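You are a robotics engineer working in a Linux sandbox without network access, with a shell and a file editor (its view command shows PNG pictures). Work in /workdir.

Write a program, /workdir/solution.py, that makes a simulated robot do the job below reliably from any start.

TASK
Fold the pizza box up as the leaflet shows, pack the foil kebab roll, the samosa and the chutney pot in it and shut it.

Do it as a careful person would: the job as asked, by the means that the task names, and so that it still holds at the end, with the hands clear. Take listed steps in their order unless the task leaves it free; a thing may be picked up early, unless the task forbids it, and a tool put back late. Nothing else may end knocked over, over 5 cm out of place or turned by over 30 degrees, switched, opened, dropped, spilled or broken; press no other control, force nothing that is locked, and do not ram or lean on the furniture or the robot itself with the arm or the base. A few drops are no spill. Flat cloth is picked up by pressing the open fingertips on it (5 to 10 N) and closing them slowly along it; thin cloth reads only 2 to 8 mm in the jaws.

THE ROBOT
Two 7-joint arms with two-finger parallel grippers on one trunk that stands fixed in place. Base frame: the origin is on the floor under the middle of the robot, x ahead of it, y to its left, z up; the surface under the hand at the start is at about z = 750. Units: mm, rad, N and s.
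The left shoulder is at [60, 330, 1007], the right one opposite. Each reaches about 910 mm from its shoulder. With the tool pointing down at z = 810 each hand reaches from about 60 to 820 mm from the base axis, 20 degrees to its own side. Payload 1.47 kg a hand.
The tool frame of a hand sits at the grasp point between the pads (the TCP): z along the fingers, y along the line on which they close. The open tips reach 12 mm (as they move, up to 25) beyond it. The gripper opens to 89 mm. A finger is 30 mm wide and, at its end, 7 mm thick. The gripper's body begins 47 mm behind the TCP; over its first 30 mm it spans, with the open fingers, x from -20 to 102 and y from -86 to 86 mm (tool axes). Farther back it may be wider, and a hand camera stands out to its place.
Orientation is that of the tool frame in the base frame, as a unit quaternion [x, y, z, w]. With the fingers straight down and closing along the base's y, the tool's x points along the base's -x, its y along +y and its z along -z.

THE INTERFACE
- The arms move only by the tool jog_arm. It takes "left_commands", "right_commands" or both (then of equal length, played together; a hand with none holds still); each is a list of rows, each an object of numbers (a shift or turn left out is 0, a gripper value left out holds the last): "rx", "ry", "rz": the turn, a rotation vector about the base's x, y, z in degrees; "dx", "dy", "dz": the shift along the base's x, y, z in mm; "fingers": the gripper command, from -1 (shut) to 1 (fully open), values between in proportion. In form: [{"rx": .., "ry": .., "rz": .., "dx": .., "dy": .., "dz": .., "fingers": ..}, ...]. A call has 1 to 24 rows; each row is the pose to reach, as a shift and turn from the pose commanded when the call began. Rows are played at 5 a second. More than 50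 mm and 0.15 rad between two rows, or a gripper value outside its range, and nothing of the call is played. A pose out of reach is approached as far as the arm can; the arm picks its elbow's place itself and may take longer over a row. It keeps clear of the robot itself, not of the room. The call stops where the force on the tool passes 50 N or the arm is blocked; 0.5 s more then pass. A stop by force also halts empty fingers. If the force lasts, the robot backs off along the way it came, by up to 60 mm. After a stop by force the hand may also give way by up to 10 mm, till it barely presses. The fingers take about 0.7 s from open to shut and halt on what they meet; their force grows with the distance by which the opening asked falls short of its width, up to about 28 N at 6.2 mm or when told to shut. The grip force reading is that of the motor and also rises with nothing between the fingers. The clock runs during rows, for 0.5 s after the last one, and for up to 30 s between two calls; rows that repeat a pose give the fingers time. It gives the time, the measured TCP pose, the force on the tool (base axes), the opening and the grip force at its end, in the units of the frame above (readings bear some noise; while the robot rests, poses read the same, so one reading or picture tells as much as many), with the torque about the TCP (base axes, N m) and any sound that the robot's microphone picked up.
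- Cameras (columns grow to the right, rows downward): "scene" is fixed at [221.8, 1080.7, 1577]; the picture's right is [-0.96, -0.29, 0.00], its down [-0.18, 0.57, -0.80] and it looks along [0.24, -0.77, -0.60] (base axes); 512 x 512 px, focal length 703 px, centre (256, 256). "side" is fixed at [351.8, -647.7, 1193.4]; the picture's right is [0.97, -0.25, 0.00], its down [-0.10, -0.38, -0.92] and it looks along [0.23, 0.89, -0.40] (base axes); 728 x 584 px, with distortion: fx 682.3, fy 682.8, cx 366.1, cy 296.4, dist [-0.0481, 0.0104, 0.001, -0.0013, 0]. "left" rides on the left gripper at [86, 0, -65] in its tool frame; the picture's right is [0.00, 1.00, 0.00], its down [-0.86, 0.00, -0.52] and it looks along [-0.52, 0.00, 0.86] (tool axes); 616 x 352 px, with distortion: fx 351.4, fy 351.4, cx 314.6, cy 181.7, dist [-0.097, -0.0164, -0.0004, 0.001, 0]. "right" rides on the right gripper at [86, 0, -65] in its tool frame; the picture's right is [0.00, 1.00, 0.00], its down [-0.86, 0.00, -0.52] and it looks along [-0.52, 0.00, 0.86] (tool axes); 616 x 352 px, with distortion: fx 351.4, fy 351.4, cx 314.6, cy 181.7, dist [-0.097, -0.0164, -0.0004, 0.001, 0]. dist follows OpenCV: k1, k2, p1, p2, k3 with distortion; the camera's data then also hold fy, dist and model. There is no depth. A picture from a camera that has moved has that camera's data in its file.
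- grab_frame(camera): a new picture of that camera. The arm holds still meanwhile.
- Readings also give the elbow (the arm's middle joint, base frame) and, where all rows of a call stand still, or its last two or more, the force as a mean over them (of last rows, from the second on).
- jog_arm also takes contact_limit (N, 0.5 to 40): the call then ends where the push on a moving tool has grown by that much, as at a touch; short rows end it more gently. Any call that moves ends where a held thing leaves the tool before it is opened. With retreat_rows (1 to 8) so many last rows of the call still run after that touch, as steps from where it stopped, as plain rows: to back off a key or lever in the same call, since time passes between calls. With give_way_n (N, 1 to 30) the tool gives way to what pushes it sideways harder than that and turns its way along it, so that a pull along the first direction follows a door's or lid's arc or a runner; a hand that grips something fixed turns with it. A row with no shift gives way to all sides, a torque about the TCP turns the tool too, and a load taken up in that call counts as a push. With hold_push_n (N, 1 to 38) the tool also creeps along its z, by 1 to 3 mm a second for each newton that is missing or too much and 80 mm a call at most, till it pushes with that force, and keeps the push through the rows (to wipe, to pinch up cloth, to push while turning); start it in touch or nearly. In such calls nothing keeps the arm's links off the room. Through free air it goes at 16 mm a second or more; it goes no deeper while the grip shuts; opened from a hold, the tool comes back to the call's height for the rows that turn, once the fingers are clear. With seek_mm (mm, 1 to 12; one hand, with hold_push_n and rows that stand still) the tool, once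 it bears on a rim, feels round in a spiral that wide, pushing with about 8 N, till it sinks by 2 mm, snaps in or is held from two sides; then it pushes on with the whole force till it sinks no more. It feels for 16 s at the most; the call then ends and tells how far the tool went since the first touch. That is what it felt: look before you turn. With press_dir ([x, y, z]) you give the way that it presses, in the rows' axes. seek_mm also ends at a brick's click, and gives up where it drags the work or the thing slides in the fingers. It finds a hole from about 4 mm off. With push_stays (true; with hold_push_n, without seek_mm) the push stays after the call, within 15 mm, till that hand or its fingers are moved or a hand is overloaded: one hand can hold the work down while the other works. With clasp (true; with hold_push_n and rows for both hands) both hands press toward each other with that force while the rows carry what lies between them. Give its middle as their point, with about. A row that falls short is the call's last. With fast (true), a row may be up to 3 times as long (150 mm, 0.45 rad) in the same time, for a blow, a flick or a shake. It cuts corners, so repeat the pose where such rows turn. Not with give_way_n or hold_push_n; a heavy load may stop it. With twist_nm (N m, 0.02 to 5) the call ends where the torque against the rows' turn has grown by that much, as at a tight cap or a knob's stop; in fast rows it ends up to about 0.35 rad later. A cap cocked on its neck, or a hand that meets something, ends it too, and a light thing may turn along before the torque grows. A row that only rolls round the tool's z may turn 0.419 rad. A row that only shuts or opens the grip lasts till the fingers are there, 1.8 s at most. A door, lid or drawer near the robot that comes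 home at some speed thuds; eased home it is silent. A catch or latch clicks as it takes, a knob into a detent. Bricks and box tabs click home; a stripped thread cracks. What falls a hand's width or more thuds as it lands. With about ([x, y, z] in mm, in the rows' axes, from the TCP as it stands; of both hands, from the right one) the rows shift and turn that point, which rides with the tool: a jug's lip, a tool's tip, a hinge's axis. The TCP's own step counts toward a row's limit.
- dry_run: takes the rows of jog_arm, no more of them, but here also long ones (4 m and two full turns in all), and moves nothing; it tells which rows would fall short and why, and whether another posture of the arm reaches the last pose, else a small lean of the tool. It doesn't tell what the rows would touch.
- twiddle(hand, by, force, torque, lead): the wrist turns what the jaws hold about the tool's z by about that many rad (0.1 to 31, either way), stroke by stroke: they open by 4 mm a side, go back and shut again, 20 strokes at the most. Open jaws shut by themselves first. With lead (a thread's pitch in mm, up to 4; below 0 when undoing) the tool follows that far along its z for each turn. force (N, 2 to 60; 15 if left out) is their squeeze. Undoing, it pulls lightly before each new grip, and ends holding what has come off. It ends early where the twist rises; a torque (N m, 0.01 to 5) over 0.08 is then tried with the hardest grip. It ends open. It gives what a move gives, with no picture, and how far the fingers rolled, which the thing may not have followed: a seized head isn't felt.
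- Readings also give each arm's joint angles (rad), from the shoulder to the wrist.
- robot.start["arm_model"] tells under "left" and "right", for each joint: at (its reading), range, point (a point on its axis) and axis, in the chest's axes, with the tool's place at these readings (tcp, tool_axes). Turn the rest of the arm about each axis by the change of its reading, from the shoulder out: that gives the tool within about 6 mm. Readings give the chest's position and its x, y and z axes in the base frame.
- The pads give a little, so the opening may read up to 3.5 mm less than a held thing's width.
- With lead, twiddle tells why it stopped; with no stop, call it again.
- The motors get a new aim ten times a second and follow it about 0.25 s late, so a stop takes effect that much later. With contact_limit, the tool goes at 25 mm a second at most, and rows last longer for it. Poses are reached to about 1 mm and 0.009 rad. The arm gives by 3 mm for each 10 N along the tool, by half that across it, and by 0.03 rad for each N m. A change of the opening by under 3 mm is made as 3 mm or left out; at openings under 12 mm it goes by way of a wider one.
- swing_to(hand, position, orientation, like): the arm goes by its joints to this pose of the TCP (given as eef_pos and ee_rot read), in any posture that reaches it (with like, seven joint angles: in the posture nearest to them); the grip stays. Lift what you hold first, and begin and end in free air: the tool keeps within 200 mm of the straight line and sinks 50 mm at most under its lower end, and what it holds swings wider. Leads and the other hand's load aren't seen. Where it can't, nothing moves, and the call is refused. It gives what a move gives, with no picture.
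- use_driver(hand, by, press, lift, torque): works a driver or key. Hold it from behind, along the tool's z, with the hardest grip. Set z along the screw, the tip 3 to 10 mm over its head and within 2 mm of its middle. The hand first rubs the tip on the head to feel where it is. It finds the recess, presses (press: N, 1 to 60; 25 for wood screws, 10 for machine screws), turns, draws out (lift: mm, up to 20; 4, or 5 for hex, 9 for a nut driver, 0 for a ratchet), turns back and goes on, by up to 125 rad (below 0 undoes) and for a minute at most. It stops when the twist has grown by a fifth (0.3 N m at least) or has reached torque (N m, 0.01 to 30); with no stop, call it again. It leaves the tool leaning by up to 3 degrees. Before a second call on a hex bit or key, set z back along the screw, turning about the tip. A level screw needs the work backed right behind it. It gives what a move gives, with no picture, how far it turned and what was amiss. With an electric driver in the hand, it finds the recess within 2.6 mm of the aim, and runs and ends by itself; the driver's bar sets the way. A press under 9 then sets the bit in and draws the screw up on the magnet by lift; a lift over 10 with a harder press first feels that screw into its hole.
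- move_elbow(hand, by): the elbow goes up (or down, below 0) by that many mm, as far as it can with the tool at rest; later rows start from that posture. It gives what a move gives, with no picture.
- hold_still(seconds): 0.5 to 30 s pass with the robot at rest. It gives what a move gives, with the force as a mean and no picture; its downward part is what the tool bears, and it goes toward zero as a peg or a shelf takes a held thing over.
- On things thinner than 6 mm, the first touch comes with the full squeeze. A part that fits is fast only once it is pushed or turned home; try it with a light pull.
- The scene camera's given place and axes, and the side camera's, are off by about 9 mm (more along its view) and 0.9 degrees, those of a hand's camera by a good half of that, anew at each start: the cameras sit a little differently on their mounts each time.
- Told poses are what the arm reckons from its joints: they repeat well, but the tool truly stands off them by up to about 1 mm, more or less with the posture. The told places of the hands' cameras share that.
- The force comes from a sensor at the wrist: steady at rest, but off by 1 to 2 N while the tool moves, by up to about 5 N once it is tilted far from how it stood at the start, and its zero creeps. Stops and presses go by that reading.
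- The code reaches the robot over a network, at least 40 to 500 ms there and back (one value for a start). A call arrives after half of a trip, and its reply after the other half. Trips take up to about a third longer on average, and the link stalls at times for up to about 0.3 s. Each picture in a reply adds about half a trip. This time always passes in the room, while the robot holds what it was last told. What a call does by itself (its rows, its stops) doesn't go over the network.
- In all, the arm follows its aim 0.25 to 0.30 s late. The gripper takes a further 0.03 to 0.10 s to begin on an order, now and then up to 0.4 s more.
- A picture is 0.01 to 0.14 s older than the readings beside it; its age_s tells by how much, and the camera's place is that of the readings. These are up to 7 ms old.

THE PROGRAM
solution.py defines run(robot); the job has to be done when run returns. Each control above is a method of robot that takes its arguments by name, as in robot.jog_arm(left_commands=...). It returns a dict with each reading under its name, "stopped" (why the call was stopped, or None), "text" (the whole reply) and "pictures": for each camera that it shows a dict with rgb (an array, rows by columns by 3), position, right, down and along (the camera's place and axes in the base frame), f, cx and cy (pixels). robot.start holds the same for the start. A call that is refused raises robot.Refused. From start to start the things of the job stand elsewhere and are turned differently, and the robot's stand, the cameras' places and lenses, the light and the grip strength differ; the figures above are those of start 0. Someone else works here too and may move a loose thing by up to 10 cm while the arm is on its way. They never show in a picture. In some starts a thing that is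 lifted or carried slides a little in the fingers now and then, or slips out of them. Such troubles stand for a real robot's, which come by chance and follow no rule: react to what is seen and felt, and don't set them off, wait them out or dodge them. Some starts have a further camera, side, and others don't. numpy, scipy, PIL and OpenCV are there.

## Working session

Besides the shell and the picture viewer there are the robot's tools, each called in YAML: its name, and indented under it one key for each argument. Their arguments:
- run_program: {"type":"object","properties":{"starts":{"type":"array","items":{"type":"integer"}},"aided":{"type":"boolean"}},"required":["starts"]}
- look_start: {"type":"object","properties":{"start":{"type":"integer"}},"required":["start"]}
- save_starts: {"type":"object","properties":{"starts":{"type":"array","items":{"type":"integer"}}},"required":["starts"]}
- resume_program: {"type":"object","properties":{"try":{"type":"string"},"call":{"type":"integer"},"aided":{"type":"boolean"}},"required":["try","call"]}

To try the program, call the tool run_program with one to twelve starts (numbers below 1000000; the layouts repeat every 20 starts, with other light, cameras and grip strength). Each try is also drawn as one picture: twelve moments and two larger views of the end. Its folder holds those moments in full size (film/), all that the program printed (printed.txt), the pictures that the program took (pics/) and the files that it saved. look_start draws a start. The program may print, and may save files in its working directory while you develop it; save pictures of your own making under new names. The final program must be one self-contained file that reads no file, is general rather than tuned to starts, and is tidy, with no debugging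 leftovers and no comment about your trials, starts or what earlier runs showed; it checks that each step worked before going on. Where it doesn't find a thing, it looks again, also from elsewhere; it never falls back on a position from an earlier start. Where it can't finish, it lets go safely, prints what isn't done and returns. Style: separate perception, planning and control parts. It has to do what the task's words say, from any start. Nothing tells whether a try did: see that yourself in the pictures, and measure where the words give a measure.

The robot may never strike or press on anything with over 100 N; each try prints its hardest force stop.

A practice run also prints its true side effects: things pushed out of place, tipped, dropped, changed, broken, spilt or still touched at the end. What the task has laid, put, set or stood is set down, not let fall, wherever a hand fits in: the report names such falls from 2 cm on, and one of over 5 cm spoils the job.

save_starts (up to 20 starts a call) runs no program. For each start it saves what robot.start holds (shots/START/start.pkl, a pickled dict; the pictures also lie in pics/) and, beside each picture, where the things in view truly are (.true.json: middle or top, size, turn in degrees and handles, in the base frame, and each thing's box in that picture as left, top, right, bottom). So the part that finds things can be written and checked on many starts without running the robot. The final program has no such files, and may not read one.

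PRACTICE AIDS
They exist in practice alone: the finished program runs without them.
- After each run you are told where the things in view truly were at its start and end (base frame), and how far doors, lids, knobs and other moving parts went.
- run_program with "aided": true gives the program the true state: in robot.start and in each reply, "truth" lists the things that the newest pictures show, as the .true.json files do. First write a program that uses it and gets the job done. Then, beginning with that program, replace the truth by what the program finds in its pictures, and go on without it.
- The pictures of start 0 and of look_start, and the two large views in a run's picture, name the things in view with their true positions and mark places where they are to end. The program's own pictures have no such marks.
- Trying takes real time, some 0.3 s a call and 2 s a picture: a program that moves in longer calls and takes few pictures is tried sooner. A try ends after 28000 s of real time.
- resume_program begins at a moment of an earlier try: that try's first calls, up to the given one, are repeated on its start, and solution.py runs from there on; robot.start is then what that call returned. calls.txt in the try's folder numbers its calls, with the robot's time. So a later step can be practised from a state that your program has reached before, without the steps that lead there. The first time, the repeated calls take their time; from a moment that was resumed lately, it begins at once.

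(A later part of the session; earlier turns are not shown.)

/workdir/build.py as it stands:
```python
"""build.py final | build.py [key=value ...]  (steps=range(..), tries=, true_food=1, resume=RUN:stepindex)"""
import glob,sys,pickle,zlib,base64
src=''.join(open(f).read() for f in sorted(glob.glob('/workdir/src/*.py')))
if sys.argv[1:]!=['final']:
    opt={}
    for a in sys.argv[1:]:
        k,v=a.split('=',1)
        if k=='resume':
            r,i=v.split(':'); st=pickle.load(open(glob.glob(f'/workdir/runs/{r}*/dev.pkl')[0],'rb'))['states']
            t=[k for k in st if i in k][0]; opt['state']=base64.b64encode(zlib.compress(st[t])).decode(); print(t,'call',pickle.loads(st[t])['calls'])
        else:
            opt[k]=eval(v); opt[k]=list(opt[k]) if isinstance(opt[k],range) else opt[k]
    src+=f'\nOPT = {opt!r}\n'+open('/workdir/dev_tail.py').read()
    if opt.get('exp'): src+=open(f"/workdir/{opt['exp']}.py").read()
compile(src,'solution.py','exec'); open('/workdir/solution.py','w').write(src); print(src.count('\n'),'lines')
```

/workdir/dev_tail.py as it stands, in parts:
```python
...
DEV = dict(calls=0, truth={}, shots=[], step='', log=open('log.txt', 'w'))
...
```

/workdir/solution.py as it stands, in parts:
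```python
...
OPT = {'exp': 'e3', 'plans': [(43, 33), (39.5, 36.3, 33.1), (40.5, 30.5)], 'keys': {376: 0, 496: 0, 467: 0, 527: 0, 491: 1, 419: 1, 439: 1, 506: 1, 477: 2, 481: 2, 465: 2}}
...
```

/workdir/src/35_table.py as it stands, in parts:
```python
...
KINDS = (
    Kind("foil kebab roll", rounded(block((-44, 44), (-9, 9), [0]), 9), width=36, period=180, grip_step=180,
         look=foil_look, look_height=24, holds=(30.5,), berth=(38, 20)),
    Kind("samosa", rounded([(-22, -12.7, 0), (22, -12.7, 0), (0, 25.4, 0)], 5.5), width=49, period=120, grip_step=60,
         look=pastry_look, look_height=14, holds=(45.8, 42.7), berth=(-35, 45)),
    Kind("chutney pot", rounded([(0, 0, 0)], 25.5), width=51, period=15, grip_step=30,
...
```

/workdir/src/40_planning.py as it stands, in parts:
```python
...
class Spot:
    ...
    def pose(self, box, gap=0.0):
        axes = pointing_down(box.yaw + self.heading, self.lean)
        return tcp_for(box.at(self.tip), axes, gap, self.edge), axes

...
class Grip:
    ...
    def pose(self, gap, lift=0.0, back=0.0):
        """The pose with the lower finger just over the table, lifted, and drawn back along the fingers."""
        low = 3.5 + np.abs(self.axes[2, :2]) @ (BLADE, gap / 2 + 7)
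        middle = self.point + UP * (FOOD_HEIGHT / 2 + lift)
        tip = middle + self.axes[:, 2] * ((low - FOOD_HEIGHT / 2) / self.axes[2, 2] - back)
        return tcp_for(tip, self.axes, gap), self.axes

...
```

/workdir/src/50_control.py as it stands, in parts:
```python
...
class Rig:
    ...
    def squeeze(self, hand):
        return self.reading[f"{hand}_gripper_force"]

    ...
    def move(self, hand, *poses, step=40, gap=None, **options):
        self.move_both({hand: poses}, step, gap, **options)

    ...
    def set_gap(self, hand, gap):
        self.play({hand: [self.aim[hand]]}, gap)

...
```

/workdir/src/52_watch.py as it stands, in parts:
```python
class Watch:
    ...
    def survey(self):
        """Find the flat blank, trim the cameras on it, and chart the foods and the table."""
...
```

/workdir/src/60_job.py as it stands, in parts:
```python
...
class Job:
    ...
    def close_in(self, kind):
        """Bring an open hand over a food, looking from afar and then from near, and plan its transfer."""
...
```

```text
truly, at the start (base frame, mm): pizza box middle [477.0, -36.0, 751.0], turned 24.0 degrees; foil kebab roll middle [684.0, -3.0, 764.0], turned 77.0 degrees; pizza box inside top [476.0, -35.0, 753.0], turned 24.0 degrees; samosa middle [639.0, 243.0, 764.0], turned 158.0 degrees; chutney pot middle [695.0, -126.0, 764.0], turned -148.0 degrees; tumbler middle [630.0, 395.0, 796.0], turned -90.0 degrees; pizza box right lid wing middle [477.0, 231.0, 751.0], turned to 0.0 degrees (shut 90.0, open 0.0); pizza box right back ear middle [536.0, 124.0, 751.0], turned to 0.0 degrees (shut 90.0, open 0.0); pizza box left front ear middle [418.0, -196.0, 751.0], turned to -0.0 degrees (shut 90.0, open 0.0); toothpick holder middle [379.0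, -261.0, 764.0], turned -46.0 degrees; mug middle [765.0, 375.0, 797.0], turned 110.0 degrees; holder cap middle [354.0, -284.0, 764.0], turned -49.0 degrees; pizza box front wall middle [527.0, -149.0, 751.0], turned to -0.0 degrees (shut 90.0, open 0.0); pizza box wall top middle [539.0, -176.0, 751.0], turned to -0.0 degrees (shut 90.0, open 0.0); pizza box left side middle [369.0, -84.0, 751.0], turned to 0.0 degrees (shut 90.0, open 0.0); pizza box inner wall middle [550.0, -203.0, 751.0], turned to -0.0 degrees (shut 90.0, open 0.0)
truly, at the end (base frame, mm): pizza box middle [477.0, -36.0, 751.0], turned 24.0 degrees; foil kebab roll middle [683.0, -2.0, 764.0], turned 76.0 degrees; pizza box inside top [476.0, -35.0, 753.0], turned 24.0 degrees; samosa middle [639.0, 243.0, 764.0], turned 158.0 degrees; chutney pot middle [695.0, -126.0, 764.0], turned -148.0 degrees; pizza box right side middle [585.0, 11.0, 751.0], turned to 0.0 degrees (shut 90.0, open 0.0); pizza box right front ear middle [634.0, -101.0, 751.0], turned to -0.0 degrees (shut 90.0, open 0.0); box leaflet middle [839.0, -35.0, 878.0], turned -90.0 degrees; pizza box right back ear middle [536.0, 124.0, 751.0], turned to 0.0 degrees (shut 90.0, open 0.0); pizza box front wall middle [527.0, -149.0, 751.0], turned to -0.0 degrees (shut 90.0, open 0.0); pizza box wall top middle [539.0, -176.0, 751.0], turned to -0.0 degrees (shut 90.0, open 0.0); pizza box inner wall middle [550.0, -203.0, 751.0], turned to -0.0 degrees (shut 90.0, open 0.0); pizza box back wall middle [427.0, 77.0, 751.0], turned to -0.0 degrees (shut 90.0, open 0.0); pizza box right lid wing middle [477.0, 231.0, 751.0], turned to 0.0 degrees (shut 90.0, open 0.0); peach saucer middle [545.0, -295.0, 761.0], turned -90.0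 degrees; pizza box left side middle [369.0, -84.0, 751.0], turned to 0.0 degrees (shut 90.0, open 0.0)
truly, parts that move: pizza box right lid wing turns from 90 (shut) to 0 (open) degrees: 0 at the start, 0 to 0 on the way, 0 at the end; pizza box right back ear turns from 90 (shut) to 0 (open) degrees: 0 at the start, 0 to 0 on the way, 0 at the end; pizza box left front ear turns from 90 (shut) to 0 (open) degrees: -0 at the start, -0 to -0 on the way, -0 at the end; pizza box front wall turns from 90 (shut) to 0 (open) degrees: -0 at the start, -0 to -0 on the way, -0 at the end; pizza box wall top turns from 90 (shut) to 0 (open) degrees: -0 at the start, -0 to -0 on the way, -0 at the end; pizza box left side turns from 90 (shut) to 0 (open) degrees: 0 at the start, 0 to 0 on the way, 0 at the end; pizza box inner wall turns from 90 (shut) to 0 (open) degrees: -0 at the start, -0 to -0 on the way, -0 at the end; pizza box right front ear turns from 90 (shut) to 0 (open) degrees: -0 at the start, -0 to -0 on the way, -0 at the end
PLAN (40.5, 30.5) lean [5. 6.] n 14 w [35.4 36.2 37.4] 32.5 31.6/3.2(1.2) 31.6/2.6(1.0) 30.7/4.1(1.1) !31.3/0.9(1.6)
lift 28.8 2.1 -1.6 780.0

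start 57: the program ran to its end; ended at 316 s after 307 calls; force stops 0; side effects: none; picture: runs/102_start57/film.png
truly, at the start (base frame, mm): pizza box middle [481.0, 61.0, 751.0], turned 13.0 degrees; foil kebab roll middle [668.0, 46.0, 764.0], turned -98.0 degrees; pizza box inside top [481.0, 63.0, 753.0], turned 13.0 degrees; samosa middle [663.0, 188.0, 764.0], turned 109.0 degrees; chutney pot middle [646.0, -177.0, 764.0], turned 106.0 degrees; pizza box lid middle [427.0, 296.0, 751.0], turned to 0.0 degrees (shut 90.0, open 0.0); pizza box back wall middle [454.0, 181.0, 751.0], turned to 0.0 degrees (shut 90.0, open 0.0); pizza box right lid wing middle [532.0, 324.0, 751.0], turned to 0.0 degrees (shut 90.0, open 0.0); pizza box right back ear middle [569.0, 207.0, 751.0], turned to 0.0 degrees (shut 90.0, open 0.0); pizza box left lid wing middle [321.0, 276.0, 751.0], turned to 0.0 degrees (shut 90.0, open 0.0); pizza box left back ear middle [339.0, 154.0, 751.0], turned to 0.0 degrees (shut 90.0, open 0.0); pizza box lid flap middle [402.0, 407.0, 751.0], turned to 0.0 degrees (shut 90.0, open 0.0); tumbler middle [630.0, 395.0, 796.0], turned -90.0 degrees; toothpick holder middle [379.0, -261.0, 764.0], turned -46.0 degrees; pizza box right side middle [596.0, 88.0, 751.0], turned to -0.0 degrees (shut 90.0, open 0.0); holder cap middle [354.0, -284.0, 764.0], turned -49.0 degrees
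truly, at the end (base frame, mm): pizza box middle [479.0, 61.0, 752.0], turned 13.0 degrees; foil kebab roll middle [665.0, 46.0, 764.0], turned -97.0 degrees; pizza box inside top [479.0, 63.0, 753.0], turned 13.0 degrees; samosa middle [663.0, 188.0, 764.0], turned 109.0 degrees; chutney pot middle [646.0, -177.0, 764.0], turned 106.0 degrees; pizza box right side middle [595.0, 87.0, 752.0], turned to -0.0 degrees (shut 90.0, open 0.0); pizza box right front ear middle [621.0, -33.0, 752.0], turned to 0.0 degrees (shut 90.0, open 0.0); box leaflet middle [839.0, -35.0, 878.0], turned -90.0 degrees; pizza box right back ear middle [568.0, 206.0, 752.0], turned to 0.0 degrees (shut 90.0, open 0.0); pizza box front wall middle [506.0, -59.0, 752.0], turned to 0.0 degrees (shut 90.0, open 0.0); pizza box wall top middle [513.0, -88.0, 752.0], turned to -0.0 degrees (shut 90.0, open 0.0); pizza box inner wall middle [519.0, -117.0, 752.0], turned to -0.0 degrees (shut 90.0, open 0.0); pizza box back wall middle [452.0, 181.0, 752.0], turned to -0.0 degrees (shut 90.0, open 0.0); pizza box left side middle [364.0, 35.0, 752.0], turned to 0.0 degrees (shut 90.0, open 0.0); pizza box left front ear middle [391.0, -84.0, 752.0], turned to 0.0 degrees (shut 90.0, open 0.0); holder cap middle [354.0, -284.0, 764.0], turned -49.0 degrees
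truly, parts that move: pizza box lid turns from 90 (shut) to 0 (open) degrees: 0 at the start, 0 to 0 on the way, 0 at the end; pizza box back wall turns from 90 (shut) to 0 (open) degrees: 0 at the start, 0 to 0 on the way, -0 at the end; pizza box right lid wing turns from 90 (shut) to 0 (open) degrees: 0 at the start, 0 to 0 on the way, 0 at the end; pizza box right back ear turns from 90 (shut) to 0 (open) degrees: 0 at the start, 0 to 0 on the way, 0 at the end; pizza box left lid wing turns from 90 (shut) to 0 (open) degrees: 0 at the start, 0 to 0 on the way, 0 at the end; pizza box left back ear turns from 90 (shut) to 0 (open) degrees: 0 at the start, 0 to 0 on the way, 0 at the end; pizza box lid flap turns from 90 (shut) to 0 (open) degrees: 0 at the start, 0 to 0 on the way, 0 at the end; pizza box right side turns from 90 (shut) to 0 (open) degrees: -0 at the start, -0 to -0 on the way, -0 at the end
PLAN (40.5, 30.5) lean [0. 4.] n 70 w [35.6 36.3 37. ] 36.2 31.7/3.3(1.0) 31.7/3.2(1.0) 31.7/2.9(1.0) 31.7/2.7(1.0)
lift 51.7 0.0 -0.2 764.0

start 59: the program ran to its end; ended at 65 s after 46 calls; force stops 0; side effects: none; picture: runs/102_start59/film.png
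truly, at the start (base frame, mm): pizza box middle [465.0, 43.0, 751.0], turned 25.0 degrees; foil kebab roll middle [687.0, 94.0, 764.0], turned -80.0 degrees; pizza box inside top [464.0, 44.0, 753.0], turned 25.0 degrees; samosa middle [615.0, 278.0, 764.0], turned 127.0 degrees; chutney pot middle [689.0, -121.0, 764.0], turned -179.0 degrees; toothpick holder middle [379.0, -211.0, 764.0], turned -46.0 degrees; tumbler middle [630.0, 445.0, 796.0], turned -90.0 degrees; pizza box left front ear middle [410.0, -118.0, 751.0], turned to -0.0 degrees (shut 90.0, open 0.0); pizza box inner wall middle [543.0, -122.0, 751.0], turned to -0.0 degrees (shut 90.0, open 0.0); pizza box wall top middle [530.0, -96.0, 751.0], turned to -0.0 degrees (shut 90.0, open 0.0); peach saucer middle [545.0, -245.0, 761.0], turned -90.0 degrees; pizza box right lid wing middle [458.0, 310.0, 751.0], turned to 0.0 degrees (shut 90.0, open 0.0); holder cap middle [354.0, -234.0, 764.0], turned -49.0 degrees; pizza box front wall middle [517.0, -69.0, 751.0], turned to -0.0 degrees (shut 90.0, open 0.0); pizza box right back ear middle [519.0, 204.0, 751.0], turned to 0.0 degrees (shut 90.0, open 0.0); mug middle [765.0, 425.0, 797.0], turned 110.0 degrees
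truly, at the end (base frame, mm): pizza box middle [465.0, 43.0, 751.0], turned 25.0 degrees; foil kebab roll middle [685.0, 93.0, 764.0], turned -81.0 degrees; pizza box inside top [464.0, 44.0, 753.0], turned 25.0 degrees; samosa middle [615.0, 278.0, 764.0], turned 127.0 degrees; chutney pot middle [689.0, -121.0, 764.0], turned -179.0 degrees; pizza box right side middle [571.0, 93.0, 751.0], turned to -0.0 degrees (shut 90.0, open 0.0); pizza box right front ear middle [624.0, -18.0, 751.0], turned to -0.0 degrees (shut 90.0, open 0.0); box leaflet middle [839.0, 15.0, 878.0], turned -90.0 degrees; pizza box right back ear middle [519.0, 204.0, 751.0], turned to 0.0 degrees (shut 90.0, open 0.0); pizza box front wall middle [517.0, -69.0, 751.0], turned to -0.0 degrees (shut 90.0, open 0.0); pizza box wall top middle [530.0, -96.0, 751.0], turned to -0.0 degrees (shut 90.0, open 0.0); pizza box inner wall middle [543.0, -122.0, 751.0], turned to -0.0 degrees (shut 90.0, open 0.0); pizza box back wall middle [412.0, 154.0, 751.0], turned to -0.0 degrees (shut 90.0, open 0.0); holder cap middle [354.0, -234.0, 764.0], turned -49.0 degrees; pizza box right lid wing middle [458.0, 310.0, 751.0], turned to 0.0 degrees (shut 90.0, open 0.0); toothpick holder middle [379.0, -211.0, 764.0], turned -46.0 degrees
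truly, parts that move: pizza box left front ear turns from 90 (shut) to 0 (open) degrees: -0 at the start, -0 to -0 on the way, -0 at the end; pizza box inner wall turns from 90 (shut) to 0 (open) degrees: -0 at the start, -0 to -0 on the way, -0 at the end; pizza box wall top turns from 90 (shut) to 0 (open) degrees: -0 at the start, -0 to -0 on the way, -0 at the end; pizza box right lid wing turns from 90 (shut) to 0 (open) degrees: 0 at the start, 0 to 0 on the way, 0 at the end; pizza box front wall turns from 90 (shut) to 0 (open) degrees: -0 at the start, -0 to -0 on the way, -0 at the end; pizza box right back ear turns from 90 (shut) to 0 (open) degrees: 0 at the start, 0 to 0 on the way, 0 at the end; pizza box left side turns from 90 (shut) to 0 (open) degrees: 0 at the start, 0 to 0 on the way, 0 at the end; pizza box right front ear turns from 90 (shut) to 0 (open) degrees: -0 at the start, -0 to -0 on the way, -0 at the end
PLAN (40.5, 30.5) lean [0. 0.] n 5 w [35.4 35.6 35.9] 33.3 32.0/2.3(1.2) 30.8/2.3(1.6) 32.0/2.2(1.0) 33.5/0.4(1.8)
lift 30.8 1.1 -0.8 779.0
```

```bash
cd /workdir && cat > e3.py <<'EOF'

def experiment(job):
    rig = job.rig; job.watch.survey(); kind = KINDS[0]
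    key = int(DEV['truth']['pizza box']['centre'][0]); PL = OPT['plans']; plan = PL[OPT['keys'].get(key, key) % len(PL)]
    take, put = job.close_in(kind); hand = take.hand
    rig.move(hand, take.pose(58, back=55), gap=58)
    rig.move(hand, take.pose(58, back=5), step=6, contact_limit=4)
    def gap(g):
        try: rig.set_gap(hand, g)
        except Setback: pass
        return rig.gap(hand), rig.squeeze(hand), rig.reading['t'], '!' * bool(rig.reading['stopped'])
    def go(*a, **k):
        for _ in range(3):
            try: return rig.move(hand, *a, **k)
            except Setback: pass
    rig.laden = True; W = []; out = []; Z = []; odd = []
    for i in range(80):
        go(take.pose(30.5), gap=plan[0])
        for g in plan[1:]: t0 = rig.reading['t']; a = gap(g)
        go(take.pose(30.5, 12), step=6); z = DEV['truth'][kind.name]['centre'][2] - 776; b = rig.gap(hand), rig.squeeze(hand)
        w = (a[0] + a[1] / 0.6 + b[0] + b[1] / 0.6) / 2
        W.append((w, a[1], b[1], z)); out.append(f"{i}:{a[3]}{a[0]}/{a[1]}({a[2]-t0:.1f})>{b[0]}/{b[1]}z{z:.0f}")
        if z < -2 or a[3] or w < 34.5: odd.append(out[-1])
        go(take.pose(30.5), step=4); gap(52)
        if len(W) > 2 and np.max(np.array(W)[-3:, 0]) < 34.2: break
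    print('PLAN', plan, 'n', len(W), np.percentile(W, [0, 10, 50, 100], axis=0).T.round(1).tolist(), len(odd), *odd[:8], '..', *out[-4:])
    rig.laden = False; gap(58); rig.move(hand, take.pose(58, back=55))
EOF
python3 build.py "exp='e3'" 'plans=[(42.2,32.2)]' 'keys={}'
```

```text
2205 lines
```

run_program:
  starts: [41,43,51,44,56,59]
  aided: true

```text
start 41: the program ran to its end; ended at 110 s after 90 calls; force stops 0; side effects: none; picture: runs/103_start41/film.png
truly, at the start (base frame, mm): pizza box middle [376.0, 47.0, 751.0], turned 10.0 degrees; foil kebab roll middle [610.0, -5.0, 764.0], turned -96.0 degrees; pizza box inside top [376.0, 48.0, 753.0], turned 10.0 degrees; samosa middle [550.0, 303.0, 764.0], turned 11.0 degrees; chutney pot middle [626.0, -111.0, 764.0], turned -73.0 degrees; pizza box right lid wing middle [438.0, 307.0, 751.0], turned to 0.0 degrees (shut 90.0, open 0.0); tumbler middle [580.0, 445.0, 796.0], turned -90.0 degrees; pizza box right back ear middle [470.0, 189.0, 751.0], turned to 0.0 degrees (shut 90.0, open 0.0); pizza box lid middle [332.0, 284.0, 751.0], turned to 0.0 degrees (shut 90.0, open 0.0); pizza box lid flap middle [312.0, 396.0, 751.0], turned to 0.0 degrees (shut 90.0, open 0.0); pizza box wall top middle [403.0, -104.0, 751.0], turned to -0.0 degrees (shut 90.0, open 0.0); pizza box back wall middle [354.0, 168.0, 751.0], turned to 0.0 degrees (shut 90.0, open 0.0); pizza box inner wall middle [409.0, -133.0, 751.0], turned to -0.0 degrees (shut 90.0, open 0.0); pizza box front wall middle [398.0, -74.0, 751.0], turned to -0.0 degrees (shut 90.0, open 0.0); toothpick holder middle [329.0, -211.0, 764.0], turned -46.0 degrees; pizza box left front ear middle [282.0, -95.0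, 751.0], turned to -0.0 degrees (shut 90.0, open 0.0)
truly, at the end (base frame, mm): pizza box middle [376.0, 47.0, 751.0], turned 10.0 degrees; foil kebab roll middle [609.0, -5.0, 764.0], turned -88.0 degrees; pizza box inside top [376.0, 48.0, 753.0], turned 10.0 degrees; samosa middle [550.0, 303.0, 764.0], turned 11.0 degrees; chutney pot middle [626.0, -111.0, 764.0], turned -73.0 degrees; pizza box right front ear middle [514.0, -53.0, 751.0], turned to -0.0 degrees (shut 90.0, open 0.0); pizza box right side middle [492.0, 68.0, 751.0], turned to 0.0 degrees (shut 90.0, open 0.0); box leaflet middle [789.0, 15.0, 878.0], turned -90.0 degrees; pizza box front wall middle [398.0, -74.0, 751.0], turned to -0.0 degrees (shut 90.0, open 0.0); pizza box wall top middle [403.0, -104.0, 751.0], turned to -0.0 degrees (shut 90.0, open 0.0); pizza box inner wall middle [409.0, -133.0, 751.0], turned to -0.0 degrees (shut 90.0, open 0.0); pizza box right back ear middle [470.0, 189.0, 751.0], turned to 0.0 degrees (shut 90.0, open 0.0); peach saucer middle [495.0, -245.0, 761.0], turned -90.0 degrees; chicken scrap middle [680.0, -282.0, 765.0], turned -117.0 degrees; jug lid middle [532.0, -452.0, 970.0], turned 28.0 degrees; chicken bone middle [695.0, -289.0, 766.0], turned -142.0 degrees
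truly, parts that move: pizza box right lid wing turns from 90 (shut) to 0 (open) degrees: 0 at the start, 0 to 0 on the way, 0 at the end; pizza box right back ear turns from 90 (shut) to 0 (open) degrees: 0 at the start, 0 to 0 on the way, 0 at the end; pizza box lid turns from 90 (shut) to 0 (open) degrees: 0 at the start, 0 to 0 on the way, 0 at the end; pizza box lid flap turns from 90 (shut) to 0 (open) degrees: 0 at the start, 0 to 0 on the way, 0 at the end; pizza box wall top turns from 90 (shut) to 0 (open) degrees: -0 at the start, -0 to -0 on the way, -0 at the end; pizza box back wall turns from 90 (shut) to 0 (open) degrees: 0 at the start, 0 to 0 on the way, 0 at the end; pizza box inner wall turns from 90 (shut) to 0 (open) degrees: -0 at the start, -0 to -0 on the way, -0 at the end; pizza box front wall turns from 90 (shut) to 0 (open) degrees: -0 at the start, -0 to -0 on the way, -0 at the end
PLAN (42.2, 32.2) n 12 [[33.6, 33.8, 34.4, 36.5], [0.3, 1.1, 1.3, 2.8], [0.3, 1.0, 1.3, 2.0], [-12.0, -9.5, -1.0, 0.0]] 9 1:!32.9/1.1(1.6)>32.9/1.0z-1 4:32.0/1.1(1.2)>32.0/1.3z-1 5:32.4/1.2(1.0)>32.4/1.3z0 6:!33.1/2.8(1.6)>32.9/1.4z-5 7:32.4/1.2(1.0)>32.4/0.3z-10 8:!32.9/0.3(1.6)>33.1/1.3z-12 9:31.5/1.9(1.0)>31.5/1.1z-2 10:31.5/1.4(1.2)>31.5/1.3z0 .. 8:!32.9/0.3(1.6)>33.1/1.3z-12 9:31.5/1.9(1.0)>31.5/1.1z-2 10:31.5/1.4(1.2)>31.5/1.3z0 11:31.5/1.8(1.2)>31.5/1.2z-1

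start 43: the program ran to its end; ended at 116 s after 81 calls; force stops 0; side effects: none; picture: runs/103_start43/film.png
truly, at the start (base frame, mm): pizza box middle [467.0, 147.0, 751.0], turned 5.0 degrees; foil kebab roll middle [679.0, 23.0, 764.0], turned -110.0 degrees; pizza box inside top [467.0, 149.0, 753.0], turned 5.0 degrees; samosa middle [681.0, 179.0, 764.0], turned -5.0 degrees; chutney pot middle [599.0, -90.0, 764.0], turned -178.0 degrees; pizza box back wall middle [456.0, 270.0, 751.0], turned to 0.0 degrees (shut 90.0, open 0.0); pizza box lid middle [445.0, 388.0, 751.0], turned to 0.0 degrees (shut 90.0, open 0.0); pizza box left back ear middle [338.0, 259.0, 751.0], turned to 0.0 degrees (shut 90.0, open 0.0); pizza box left lid wing middle [337.0, 381.0, 751.0], turned to 0.0 degrees (shut 90.0, open 0.0); pizza box right back ear middle [574.0, 280.0, 751.0], turned to 0.0 degrees (shut 90.0, open 0.0); pizza box right lid wing middle [552.0, 401.0, 751.0], turned to 0.0 degrees (shut 90.0, open 0.0); pizza box left side middle [349.0, 137.0, 751.0], turned to 0.0 degrees (shut 90.0, open 0.0); pizza box left front ear middle [361.0, 15.0, 751.0], turned to 0.0 degrees (shut 90.0, open 0.0); pizza box lid flap middle [435.0, 501.0, 751.0], turned to 0.0 degrees (shut 90.0, open 0.0); pizza box inner wall middle [484.0, -34.0, 751.0], turned to -0.0 degrees (shut 90.0, open 0.0); toothpick holder middle [379.0, -211.0, 764.0], turned -46.0 degrees
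truly, at the end (base frame, mm): pizza box middle [467.0, 147.0, 751.0], turned 5.0 degrees; foil kebab roll middle [677.0, 24.0, 764.0], turned -110.0 degrees; pizza box inside top [467.0, 149.0, 753.0], turned 5.0 degrees; samosa middle [681.0, 179.0, 764.0], turned -5.0 degrees; chutney pot middle [599.0, -90.0, 764.0], turned -178.0 degrees; pizza box right front ear middle [596.0, 36.0, 751.0], turned to -0.0 degrees (shut 90.0, open 0.0); box leaflet middle [839.0, 15.0, 878.0], turned -90.0 degrees; pizza box right side middle [585.0, 158.0, 751.0], turned to -0.0 degrees (shut 90.0, open 0.0); pizza box wall top middle [481.0, -5.0, 751.0], turned to -0.0 degrees (shut 90.0, open 0.0); pizza box front wall middle [478.0, 25.0, 751.0], turned to -0.0 degrees (shut 90.0, open 0.0); pizza box inner wall middle [484.0, -34.0, 751.0], turned to -0.0 degrees (shut 90.0, open 0.0); pizza box right back ear middle [574.0, 280.0, 751.0], turned to 0.0 degrees (shut 90.0, open 0.0); peach saucer middle [545.0, -245.0, 761.0], turned -90.0 degrees; holder cap middle [354.0, -234.0, 764.0], turned -49.0 degrees; pizza box left front ear middle [361.0, 15.0, 751.0], turned to 0.0 degrees (shut 90.0, open 0.0); chicken scrap middle [730.0, -282.0, 765.0], turned -117.0 degrees
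truly, parts that move: pizza box back wall turns from 90 (shut) to 0 (open) degrees: 0 at the start, 0 to 0 on the way, 0 at the end; pizza box lid turns from 90 (shut) to 0 (open) degrees: 0 at the start, 0 to 0 on the way, 0 at the end; pizza box left back ear turns from 90 (shut) to 0 (open) degrees: 0 at the start, 0 to 0 on the way, 0 at the end; pizza box left lid wing turns from 90 (shut) to 0 (open) degrees: 0 at the start, 0 to 0 on the way, 0 at the end; pizza box right back ear turns from 90 (shut) to 0 (open) degrees: 0 at the start, 0 to 0 on the way, 0 at the end; pizza box right lid wing turns from 90 (shut) to 0 (open) degrees: 0 at the start, 0 to 0 on the way, 0 at the end; pizza box left side turns from 90 (shut) to 0 (open) degrees: 0 at the start, 0 to 0 on the way, 0 at the end; pizza box left front ear turns from 90 (shut) to 0 (open) degrees: 0 at the start, 0 to 0 on the way, 0 at the end
PLAN (42.2, 32.2) n 11 [[31.2, 33.1, 34.4, 36.1], [0.1, 0.5, 1.5, 2.6], [1.0, 1.1, 1.3, 2.3], [-11.0, -11.0, 0.0, 1.0]] 7 4:!33.2/0.8(1.8)>33.2/1.1z-11 5:32.5/1.2(1.2)>32.5/1.1z-6 6:31.6/1.6(1.3)>31.3/1.3z0 7:!32.8/0.5(1.9)>32.5/1.5z-8 8:27.5/0.1(1.2)>32.8/1.2z-11 9:32.5/0.8(1.0)>32.5/1.0z-7 10:30.8/1.5(1.5)>30.8/1.3z0 .. 7:!32.8/0.5(1.9)>32.5/1.5z-8 8:27.5/0.1(1.2)>32.8/1.2z-11 9:32.5/0.8(1.0)>32.5/1.0z-7 10:30.8/1.5(1.5)>30.8/1.3z0

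start 51: the program ran to its end; ended at 66 s after 39 calls; force stops 0; side effects: none; picture: runs/103_start51/film.png
truly, at the start (base frame, mm): pizza box middle [419.0, 198.0, 751.0], turned 11.0 degrees; foil kebab roll middle [636.0, 44.0, 764.0], turned 90.0 degrees; pizza box inside top [419.0, 200.0, 753.0], turned 11.0 degrees; samosa middle [635.0, 178.0, 764.0], turned -11.0 degrees; chutney pot middle [596.0, -63.0, 764.0], turned -40.0 degrees; pizza box inner wall middle [456.0, 19.0, 751.0], turned to -0.0 degrees (shut 90.0, open 0.0); pizza box wall top middle [450.0, 48.0, 751.0], turned to -0.0 degrees (shut 90.0, open 0.0); pizza box front wall middle [444.0, 77.0, 751.0], turned to -0.0 degrees (shut 90.0, open 0.0); peach saucer middle [495.0, -195.0, 761.0], turned -90.0 degrees; pizza box back wall middle [395.0, 319.0, 751.0], turned to 0.0 degrees (shut 90.0, open 0.0); pizza box left front ear middle [328.0, 55.0, 751.0], turned to -0.0 degrees (shut 90.0, open 0.0); toothpick holder middle [329.0, -161.0, 764.0], turned -46.0 degrees; pizza box right front ear middle [559.0, 101.0, 751.0], turned to -0.0 degrees (shut 90.0, open 0.0); pizza box lid middle [372.0, 435.0, 751.0], turned to 0.0 degrees (shut 90.0, open 0.0); pizza box left back ear middle [279.0, 295.0, 751.0], turned to 0.0 degrees (shut 90.0, open 0.0); pizza box right back ear middle [511.0, 342.0, 751.0], turned to 0.0 degrees (shut 90.0, open 0.0)
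truly, at the end (base frame, mm): pizza box middle [419.0, 198.0, 751.0], turned 11.0 degrees; foil kebab roll middle [671.0, -48.0, 764.0], turned 96.0 degrees; pizza box inside top [419.0, 200.0, 753.0], turned 11.0 degrees; samosa middle [635.0, 178.0, 764.0], turned -11.0 degrees; chutney pot middle [596.0, -63.0, 764.0], turned -40.0 degrees; pizza box right front ear middle [559.0, 101.0, 751.0], turned to -0.0 degrees (shut 90.0, open 0.0); box leaflet middle [789.0, 65.0, 878.0], turned -90.0 degrees; pizza box inner wall middle [456.0, 19.0, 751.0], turned to -0.0 degrees (shut 90.0, open 0.0); pizza box wall top middle [450.0, 48.0, 751.0], turned to -0.0 degrees (shut 90.0, open 0.0); pizza box front wall middle [444.0, 77.0, 751.0], turned to -0.0 degrees (shut 90.0, open 0.0); pizza box right side middle [535.0, 222.0, 751.0], turned to -0.0 degrees (shut 90.0, open 0.0); jug lid middle [532.0, -402.0, 970.0], turned 28.0 degrees; peach saucer middle [495.0, -195.0, 761.0], turned -90.0 degrees; chicken scrap middle [680.0, -232.0, 765.0], turned -117.0 degrees; chicken bone middle [695.0, -239.0, 766.0], turned -142.0 degrees; flatbread piece middle [715.0, -242.0, 758.0]
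truly, parts that move: pizza box inner wall turns from 90 (shut) to 0 (open) degrees: -0 at the start, -0 to -0 on the way, -0 at the end; pizza box wall top turns from 90 (shut) to 0 (open) degrees: -0 at the start, -0 to -0 on the way, -0 at the end; pizza box front wall turns from 90 (shut) to 0 (open) degrees: -0 at the start, -0 to -0 on the way, -0 at the end; pizza box back wall turns from 90 (shut) to 0 (open) degrees: 0 at the start, 0 to 0 on the way, 0 at the end; pizza box left front ear turns from 90 (shut) to 0 (open) degrees: -0 at the start, -0 to -0 on the way, -0 at the end; pizza box right front ear turns from 90 (shut) to 0 (open) degrees: -0 at the start, -0 to -0 on the way, -0 at the end; pizza box lid turns from 90 (shut) to 0 (open) degrees: 0 at the start, 0 to 0 on the way, 0 at the end; pizza box left back ear turns from 90 (shut) to 0 (open) degrees: 0 at the start, 0 to 0 on the way, 0 at the end
PLAN (42.2, 32.2) n 3 [[32.6, 32.6, 32.6, 32.7], [0.0, 0.0, 0.1, 0.1], [0.0, 0.0, 0.1, 0.1], [-12.0, -12.0, -12.0, -12.0]] 3 0:32.5/0.0(1.3)>32.5/0.1z-12 1:32.5/0.1(1.4)>32.5/0.1z-12 2:32.5/0.1(1.3)>32.5/0.0z-12 .. 0:32.5/0.0(1.3)>32.5/0.1z-12 1:32.5/0.1(1.4)>32.5/0.1z-12 2:32.5/0.1(1.3)>32.5/0.0z-12

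start 44: the program ran to its end; ended at 82 s after 64 calls; force stops 0; side effects: none; picture: runs/103_start44/film.png
truly, at the start (base frame, mm): pizza box middle [477.0, 23.0, 751.0], turned 11.0 degrees; foil kebab roll middle [693.0, 51.0, 764.0], turned -76.0 degrees; pizza box inside top [477.0, 25.0, 753.0], turned 11.0 degrees; samosa middle [680.0, 164.0, 764.0], turned 103.0 degrees; chutney pot middle [665.0, -167.0, 764.0], turned 25.0 degrees; toothpick holder middle [379.0, -261.0, 764.0], turned -46.0 degrees; pizza box left front ear middle [384.0, -119.0, 751.0], turned to -0.0 degrees (shut 90.0, open 0.0); pizza box inner wall middle [511.0, -156.0, 751.0], turned to -0.0 degrees (shut 90.0, open 0.0); pizza box wall top middle [506.0, -127.0, 751.0], turned to -0.0 degrees (shut 90.0, open 0.0); holder cap middle [354.0, -284.0, 764.0], turned -49.0 degrees; pizza box front wall middle [500.0, -98.0, 751.0], turned to -0.0 degrees (shut 90.0, open 0.0); pizza box back wall middle [455.0, 144.0, 751.0], turned to 0.0 degrees (shut 90.0, open 0.0); pizza box lid middle [433.0, 260.0, 751.0], turned to 0.0 degrees (shut 90.0, open 0.0); pizza box left lid wing middle [326.0, 244.0, 751.0], turned to 0.0 degrees (shut 90.0, open 0.0); pizza box left back ear middle [339.0, 122.0, 751.0], turned to 0.0 degrees (shut 90.0, open 0.0); peach saucer middle [545.0, -295.0, 761.0], turned -90.0 degrees
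truly, at the end (base frame, mm): pizza box middle [477.0, 23.0, 751.0], turned 11.0 degrees; foil kebab roll middle [691.0, -1.0, 764.0], turned -81.0 degrees; pizza box inside top [477.0, 25.0, 753.0], turned 11.0 degrees; samosa middle [680.0, 164.0, 764.0], turned 103.0 degrees; chutney pot middle [665.0, -167.0, 764.0], turned 25.0 degrees; pizza box right front ear middle [616.0, -75.0, 751.0], turned to -0.0 degrees (shut 90.0, open 0.0); pizza box right side middle [594.0, 45.0, 751.0], turned to -0.0 degrees (shut 90.0, open 0.0); box leaflet middle [839.0, -35.0, 878.0], turned -90.0 degrees; pizza box right back ear middle [571.0, 165.0, 751.0], turned to 0.0 degrees (shut 90.0, open 0.0); pizza box front wall middle [500.0, -98.0, 751.0], turned to -0.0 degrees (shut 90.0, open 0.0); pizza box wall top middle [506.0, -127.0, 751.0], turned to -0.0 degrees (shut 90.0, open 0.0); pizza box inner wall middle [511.0, -156.0, 751.0], turned to -0.0 degrees (shut 90.0, open 0.0); pizza box back wall middle [455.0, 144.0, 751.0], turned to 0.0 degrees (shut 90.0, open 0.0); salt shaker middle [960.0, 150.0, 794.0], turned -90.0 degrees; holder cap middle [354.0, -284.0, 764.0], turned -49.0 degrees; toothpick holder middle [379.0, -261.0, 764.0], turned -46.0 degrees
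truly, parts that move: pizza box left front ear turns from 90 (shut) to 0 (open) degrees: -0 at the start, -0 to -0 on the way, -0 at the end; pizza box inner wall turns from 90 (shut) to 0 (open) degrees: -0 at the start, -0 to -0 on the way, -0 at the end; pizza box wall top turns from 90 (shut) to 0 (open) degrees: -0 at the start, -0 to -0 on the way, -0 at the end; pizza box front wall turns from 90 (shut) to 0 (open) degrees: -0 at the start, -0 to -0 on the way, -0 at the end; pizza box back wall turns from 90 (shut) to 0 (open) degrees: 0 at the start, 0 to 0 on the way, 0 at the end; pizza box lid turns from 90 (shut) to 0 (open) degrees: 0 at the start, 0 to 0 on the way, 0 at the end; pizza box left lid wing turns from 90 (shut) to 0 (open) degrees: 0 at the start, 0 to 0 on the way, 0 at the end; pizza box left back ear turns from 90 (shut) to 0 (open) degrees: 0 at the start, 0 to 0 on the way, 0 at the end
PLAN (42.2, 32.2) n 7 [[33.7, 33.9, 35.9, 36.4], [0.6, 0.8, 2.1, 2.7], [0.4, 0.6, 1.6, 2.5], [-12.0, -11.4, 0.0, 0.0]] 3 4:!32.4/0.9(1.5)>32.4/1.2z-11 5:32.4/1.2(1.0)>32.4/0.4z-11 6:33.2/0.6(1.0)>32.8/0.7z-12 .. 3:32.8/2.1(1.2)>32.8/2.2z0 4:!32.4/0.9(1.5)>32.4/1.2z-11 5:32.4/1.2(1.0)>32.4/0.4z-11 6:33.2/0.6(1.0)>32.8/0.7z-12

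start 56: the program ran to its end; ended at 130 s after 99 calls; force stops 0; side effects: none; picture: runs/103_start56/film.png
truly, at the start (base frame, mm): pizza box middle [477.0, -36.0, 751.0], turned 24.0 degrees; foil kebab roll middle [684.0, -3.0, 764.0], turned 77.0 degrees; pizza box inside top [476.0, -35.0, 753.0], turned 24.0 degrees; samosa middle [639.0, 243.0, 764.0], turned 158.0 degrees; chutney pot middle [695.0, -126.0, 764.0], turned -148.0 degrees; tumbler middle [630.0, 395.0, 796.0], turned -90.0 degrees; pizza box right lid wing middle [477.0, 231.0, 751.0], turned to 0.0 degrees (shut 90.0, open 0.0); pizza box right back ear middle [536.0, 124.0, 751.0], turned to 0.0 degrees (shut 90.0, open 0.0); pizza box left front ear middle [418.0, -196.0, 751.0], turned to -0.0 degrees (shut 90.0, open 0.0); toothpick holder middle [379.0, -261.0, 764.0], turned -46.0 degrees; mug middle [765.0, 375.0, 797.0], turned 110.0 degrees; holder cap middle [354.0, -284.0, 764.0], turned -49.0 degrees; pizza box front wall middle [527.0, -149.0, 751.0], turned to -0.0 degrees (shut 90.0, open 0.0); pizza box wall top middle [539.0, -176.0, 751.0], turned to -0.0 degrees (shut 90.0, open 0.0); pizza box left side middle [369.0, -84.0, 751.0], turned to 0.0 degrees (shut 90.0, open 0.0); pizza box inner wall middle [550.0, -203.0, 751.0], turned to -0.0 degrees (shut 90.0, open 0.0)
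truly, at the end (base frame, mm): pizza box middle [477.0, -36.0, 751.0], turned 24.0 degrees; foil kebab roll middle [683.0, -2.0, 764.0], turned 76.0 degrees; pizza box inside top [476.0, -35.0, 753.0], turned 24.0 degrees; samosa middle [639.0, 243.0, 764.0], turned 158.0 degrees; chutney pot middle [695.0, -126.0, 764.0], turned -148.0 degrees; pizza box right side middle [585.0, 11.0, 751.0], turned to 0.0 degrees (shut 90.0, open 0.0); pizza box right front ear middle [634.0, -101.0, 751.0], turned to -0.0 degrees (shut 90.0, open 0.0); box leaflet middle [839.0, -35.0, 878.0], turned -90.0 degrees; pizza box right back ear middle [536.0, 124.0, 751.0], turned to 0.0 degrees (shut 90.0, open 0.0); pizza box front wall middle [527.0, -149.0, 751.0], turned to -0.0 degrees (shut 90.0, open 0.0); pizza box wall top middle [539.0, -176.0, 751.0], turned to -0.0 degrees (shut 90.0, open 0.0); pizza box inner wall middle [550.0, -203.0, 751.0], turned to -0.0 degrees (shut 90.0, open 0.0); pizza box back wall middle [427.0, 77.0, 751.0], turned to -0.0 degrees (shut 90.0, open 0.0); pizza box right lid wing middle [477.0, 231.0, 751.0], turned to 0.0 degrees (shut 90.0, open 0.0); peach saucer middle [545.0, -295.0, 761.0], turned -90.0 degrees; pizza box left side middle [369.0, -84.0, 751.0], turned to 0.0 degrees (shut 90.0, open 0.0)
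truly, parts that move: pizza box right lid wing turns from 90 (shut) to 0 (open) degrees: 0 at the start, 0 to 0 on the way, 0 at the end; pizza box right back ear turns from 90 (shut) to 0 (open) degrees: 0 at the start, 0 to 0 on the way, 0 at the end; pizza box left front ear turns from 90 (shut) to 0 (open) degrees: -0 at the start, -0 to -0 on the way, -0 at the end; pizza box front wall turns from 90 (shut) to 0 (open) degrees: -0 at the start, -0 to -0 on the way, -0 at the end; pizza box wall top turns from 90 (shut) to 0 (open) degrees: -0 at the start, -0 to -0 on the way, -0 at the end; pizza box left side turns from 90 (shut) to 0 (open) degrees: 0 at the start, 0 to 0 on the way, 0 at the end; pizza box inner wall turns from 90 (shut) to 0 (open) degrees: -0 at the start, -0 to -0 on the way, -0 at the end; pizza box right front ear turns from 90 (shut) to 0 (open) degrees: -0 at the start, -0 to -0 on the way, -0 at the end
PLAN (42.2, 32.2) n 15 [[33.0, 33.2, 35.6, 36.7], [0.3, 1.2, 1.8, 2.8], [0.3, 1.3, 1.6, 3.1], [-11.0, 0.0, 1.0, 1.0]] 3 12:!32.5/0.3(1.6)>32.5/0.3z-11 13:30.7/1.6(1.2)>30.7/1.3z1 14:31.3/1.4(1.3)>30.7/1.4z0 .. 11:32.9/1.1(1.2)>32.9/1.9z1 12:!32.5/0.3(1.6)>32.5/0.3z-11 13:30.7/1.6(1.2)>30.7/1.3z1 14:31.3/1.4(1.3)>30.7/1.4z0

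start 59: the program ran to its end; ended at 165 s after 128 calls; force stops 0; side effects: kebab roll broken; picture: runs/103_start59/film.png
truly, at the start (base frame, mm): pizza box middle [465.0, 43.0, 751.0], turned 25.0 degrees; foil kebab roll middle [687.0, 94.0, 764.0], turned -80.0 degrees; pizza box inside top [464.0, 44.0, 753.0], turned 25.0 degrees; samosa middle [615.0, 278.0, 764.0], turned 127.0 degrees; chutney pot middle [689.0, -121.0, 764.0], turned -179.0 degrees; toothpick holder middle [379.0, -211.0, 764.0], turned -46.0 degrees; tumbler middle [630.0, 445.0, 796.0], turned -90.0 degrees; pizza box left front ear middle [410.0, -118.0, 751.0], turned to -0.0 degrees (shut 90.0, open 0.0); pizza box inner wall middle [543.0, -122.0, 751.0], turned to -0.0 degrees (shut 90.0, open 0.0); pizza box wall top middle [530.0, -96.0, 751.0], turned to -0.0 degrees (shut 90.0, open 0.0); peach saucer middle [545.0, -245.0, 761.0], turned -90.0 degrees; pizza box right lid wing middle [458.0, 310.0, 751.0], turned to 0.0 degrees (shut 90.0, open 0.0); holder cap middle [354.0, -234.0, 764.0], turned -49.0 degrees; pizza box front wall middle [517.0, -69.0, 751.0], turned to -0.0 degrees (shut 90.0, open 0.0); pizza box right back ear middle [519.0, 204.0, 751.0], turned to 0.0 degrees (shut 90.0, open 0.0); mug middle [765.0, 425.0, 797.0], turned 110.0 degrees
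truly, at the end (base frame, mm): pizza box middle [465.0, 43.0, 751.0], turned 25.0 degrees; foil kebab roll middle [685.0, 93.0, 764.0], turned -81.0 degrees; pizza box inside top [464.0, 44.0, 753.0], turned 25.0 degrees; samosa middle [615.0, 278.0, 764.0], turned 127.0 degrees; chutney pot middle [689.0, -121.0, 764.0], turned -179.0 degrees; pizza box right side middle [571.0, 93.0, 751.0], turned to -0.0 degrees (shut 90.0, open 0.0); pizza box right front ear middle [624.0, -18.0, 751.0], turned to -0.0 degrees (shut 90.0, open 0.0); box leaflet middle [839.0, 15.0, 878.0], turned -90.0 degrees; pizza box right back ear middle [519.0, 204.0, 751.0], turned to 0.0 degrees (shut 90.0, open 0.0); pizza box front wall middle [517.0, -69.0, 751.0], turned to -0.0 degrees (shut 90.0, open 0.0); pizza box wall top middle [530.0, -96.0, 751.0], turned to -0.0 degrees (shut 90.0, open 0.0); pizza box inner wall middle [543.0, -122.0, 751.0], turned to -0.0 degrees (shut 90.0, open 0.0); pizza box back wall middle [412.0, 154.0, 751.0], turned to -0.0 degrees (shut 90.0, open 0.0); holder cap middle [354.0, -234.0, 764.0], turned -49.0 degrees; pizza box right lid wing middle [458.0, 310.0, 751.0], turned to 0.0 degrees (shut 90.0, open 0.0); toothpick holder middle [379.0, -211.0, 764.0], turned -46.0 degrees
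truly, parts that move: pizza box left front ear turns from 90 (shut) to 0 (open) degrees: -0 at the start, -0 to -0 on the way, -0 at the end; pizza box inner wall turns from 90 (shut) to 0 (open) degrees: -0 at the start, -0 to -0 on the way, -0 at the end; pizza box wall top turns from 90 (shut) to 0 (open) degrees: -0 at the start, -0 to -0 on the way, -0 at the end; pizza box right lid wing turns from 90 (shut) to 0 (open) degrees: 0 at the start, 0 to 0 on the way, 0 at the end; pizza box front wall turns from 90 (shut) to 0 (open) degrees: -0 at the start, -0 to -0 on the way, -0 at the end; pizza box right back ear turns from 90 (shut) to 0 (open) degrees: 0 at the start, 0 to 0 on the way, 0 at the end; pizza box left side turns from 90 (shut) to 0 (open) degrees: 0 at the start, 0 to 0 on the way, 0 at the end; pizza box right front ear turns from 90 (shut) to 0 (open) degrees: -0 at the start, -0 to -0 on the way, -0 at the end
PLAN (42.2, 32.2) n 20 [[33.0, 33.3, 35.0, 42.5], [0.0, 0.1, 1.4, 13.6], [0.1, 0.6, 1.2, 1.9], [-12.0, -12.0, -11.5, 0.0]] 13 6:32.0/5.9(1.0)>32.8/1.1z-4 8:!32.8/0.1(1.6)>33.1/1.1z-12 9:32.8/0.6(1.0)>32.8/1.4z-12 10:32.4/1.3(1.0)>32.4/1.4z-5 11:39.8/2.1(1.6)>32.8/1.3z-12 12:32.4/1.1(1.0)>32.8/1.2z-11 13:!32.8/0.4(1.5)>33.1/0.8z-12 14:!32.4/0.0(1.5)>32.8/0.7z-12 .. 16:32.8/1.2(1.0)>32.4/0.8z-12 17:32.8/0.7(1.0)>32.8/0.1z-12 18:32.4/0.9(1.0)>32.0/0.1z-12 19:32.8/0.1(1.0)>32.4/0.8z-12
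```

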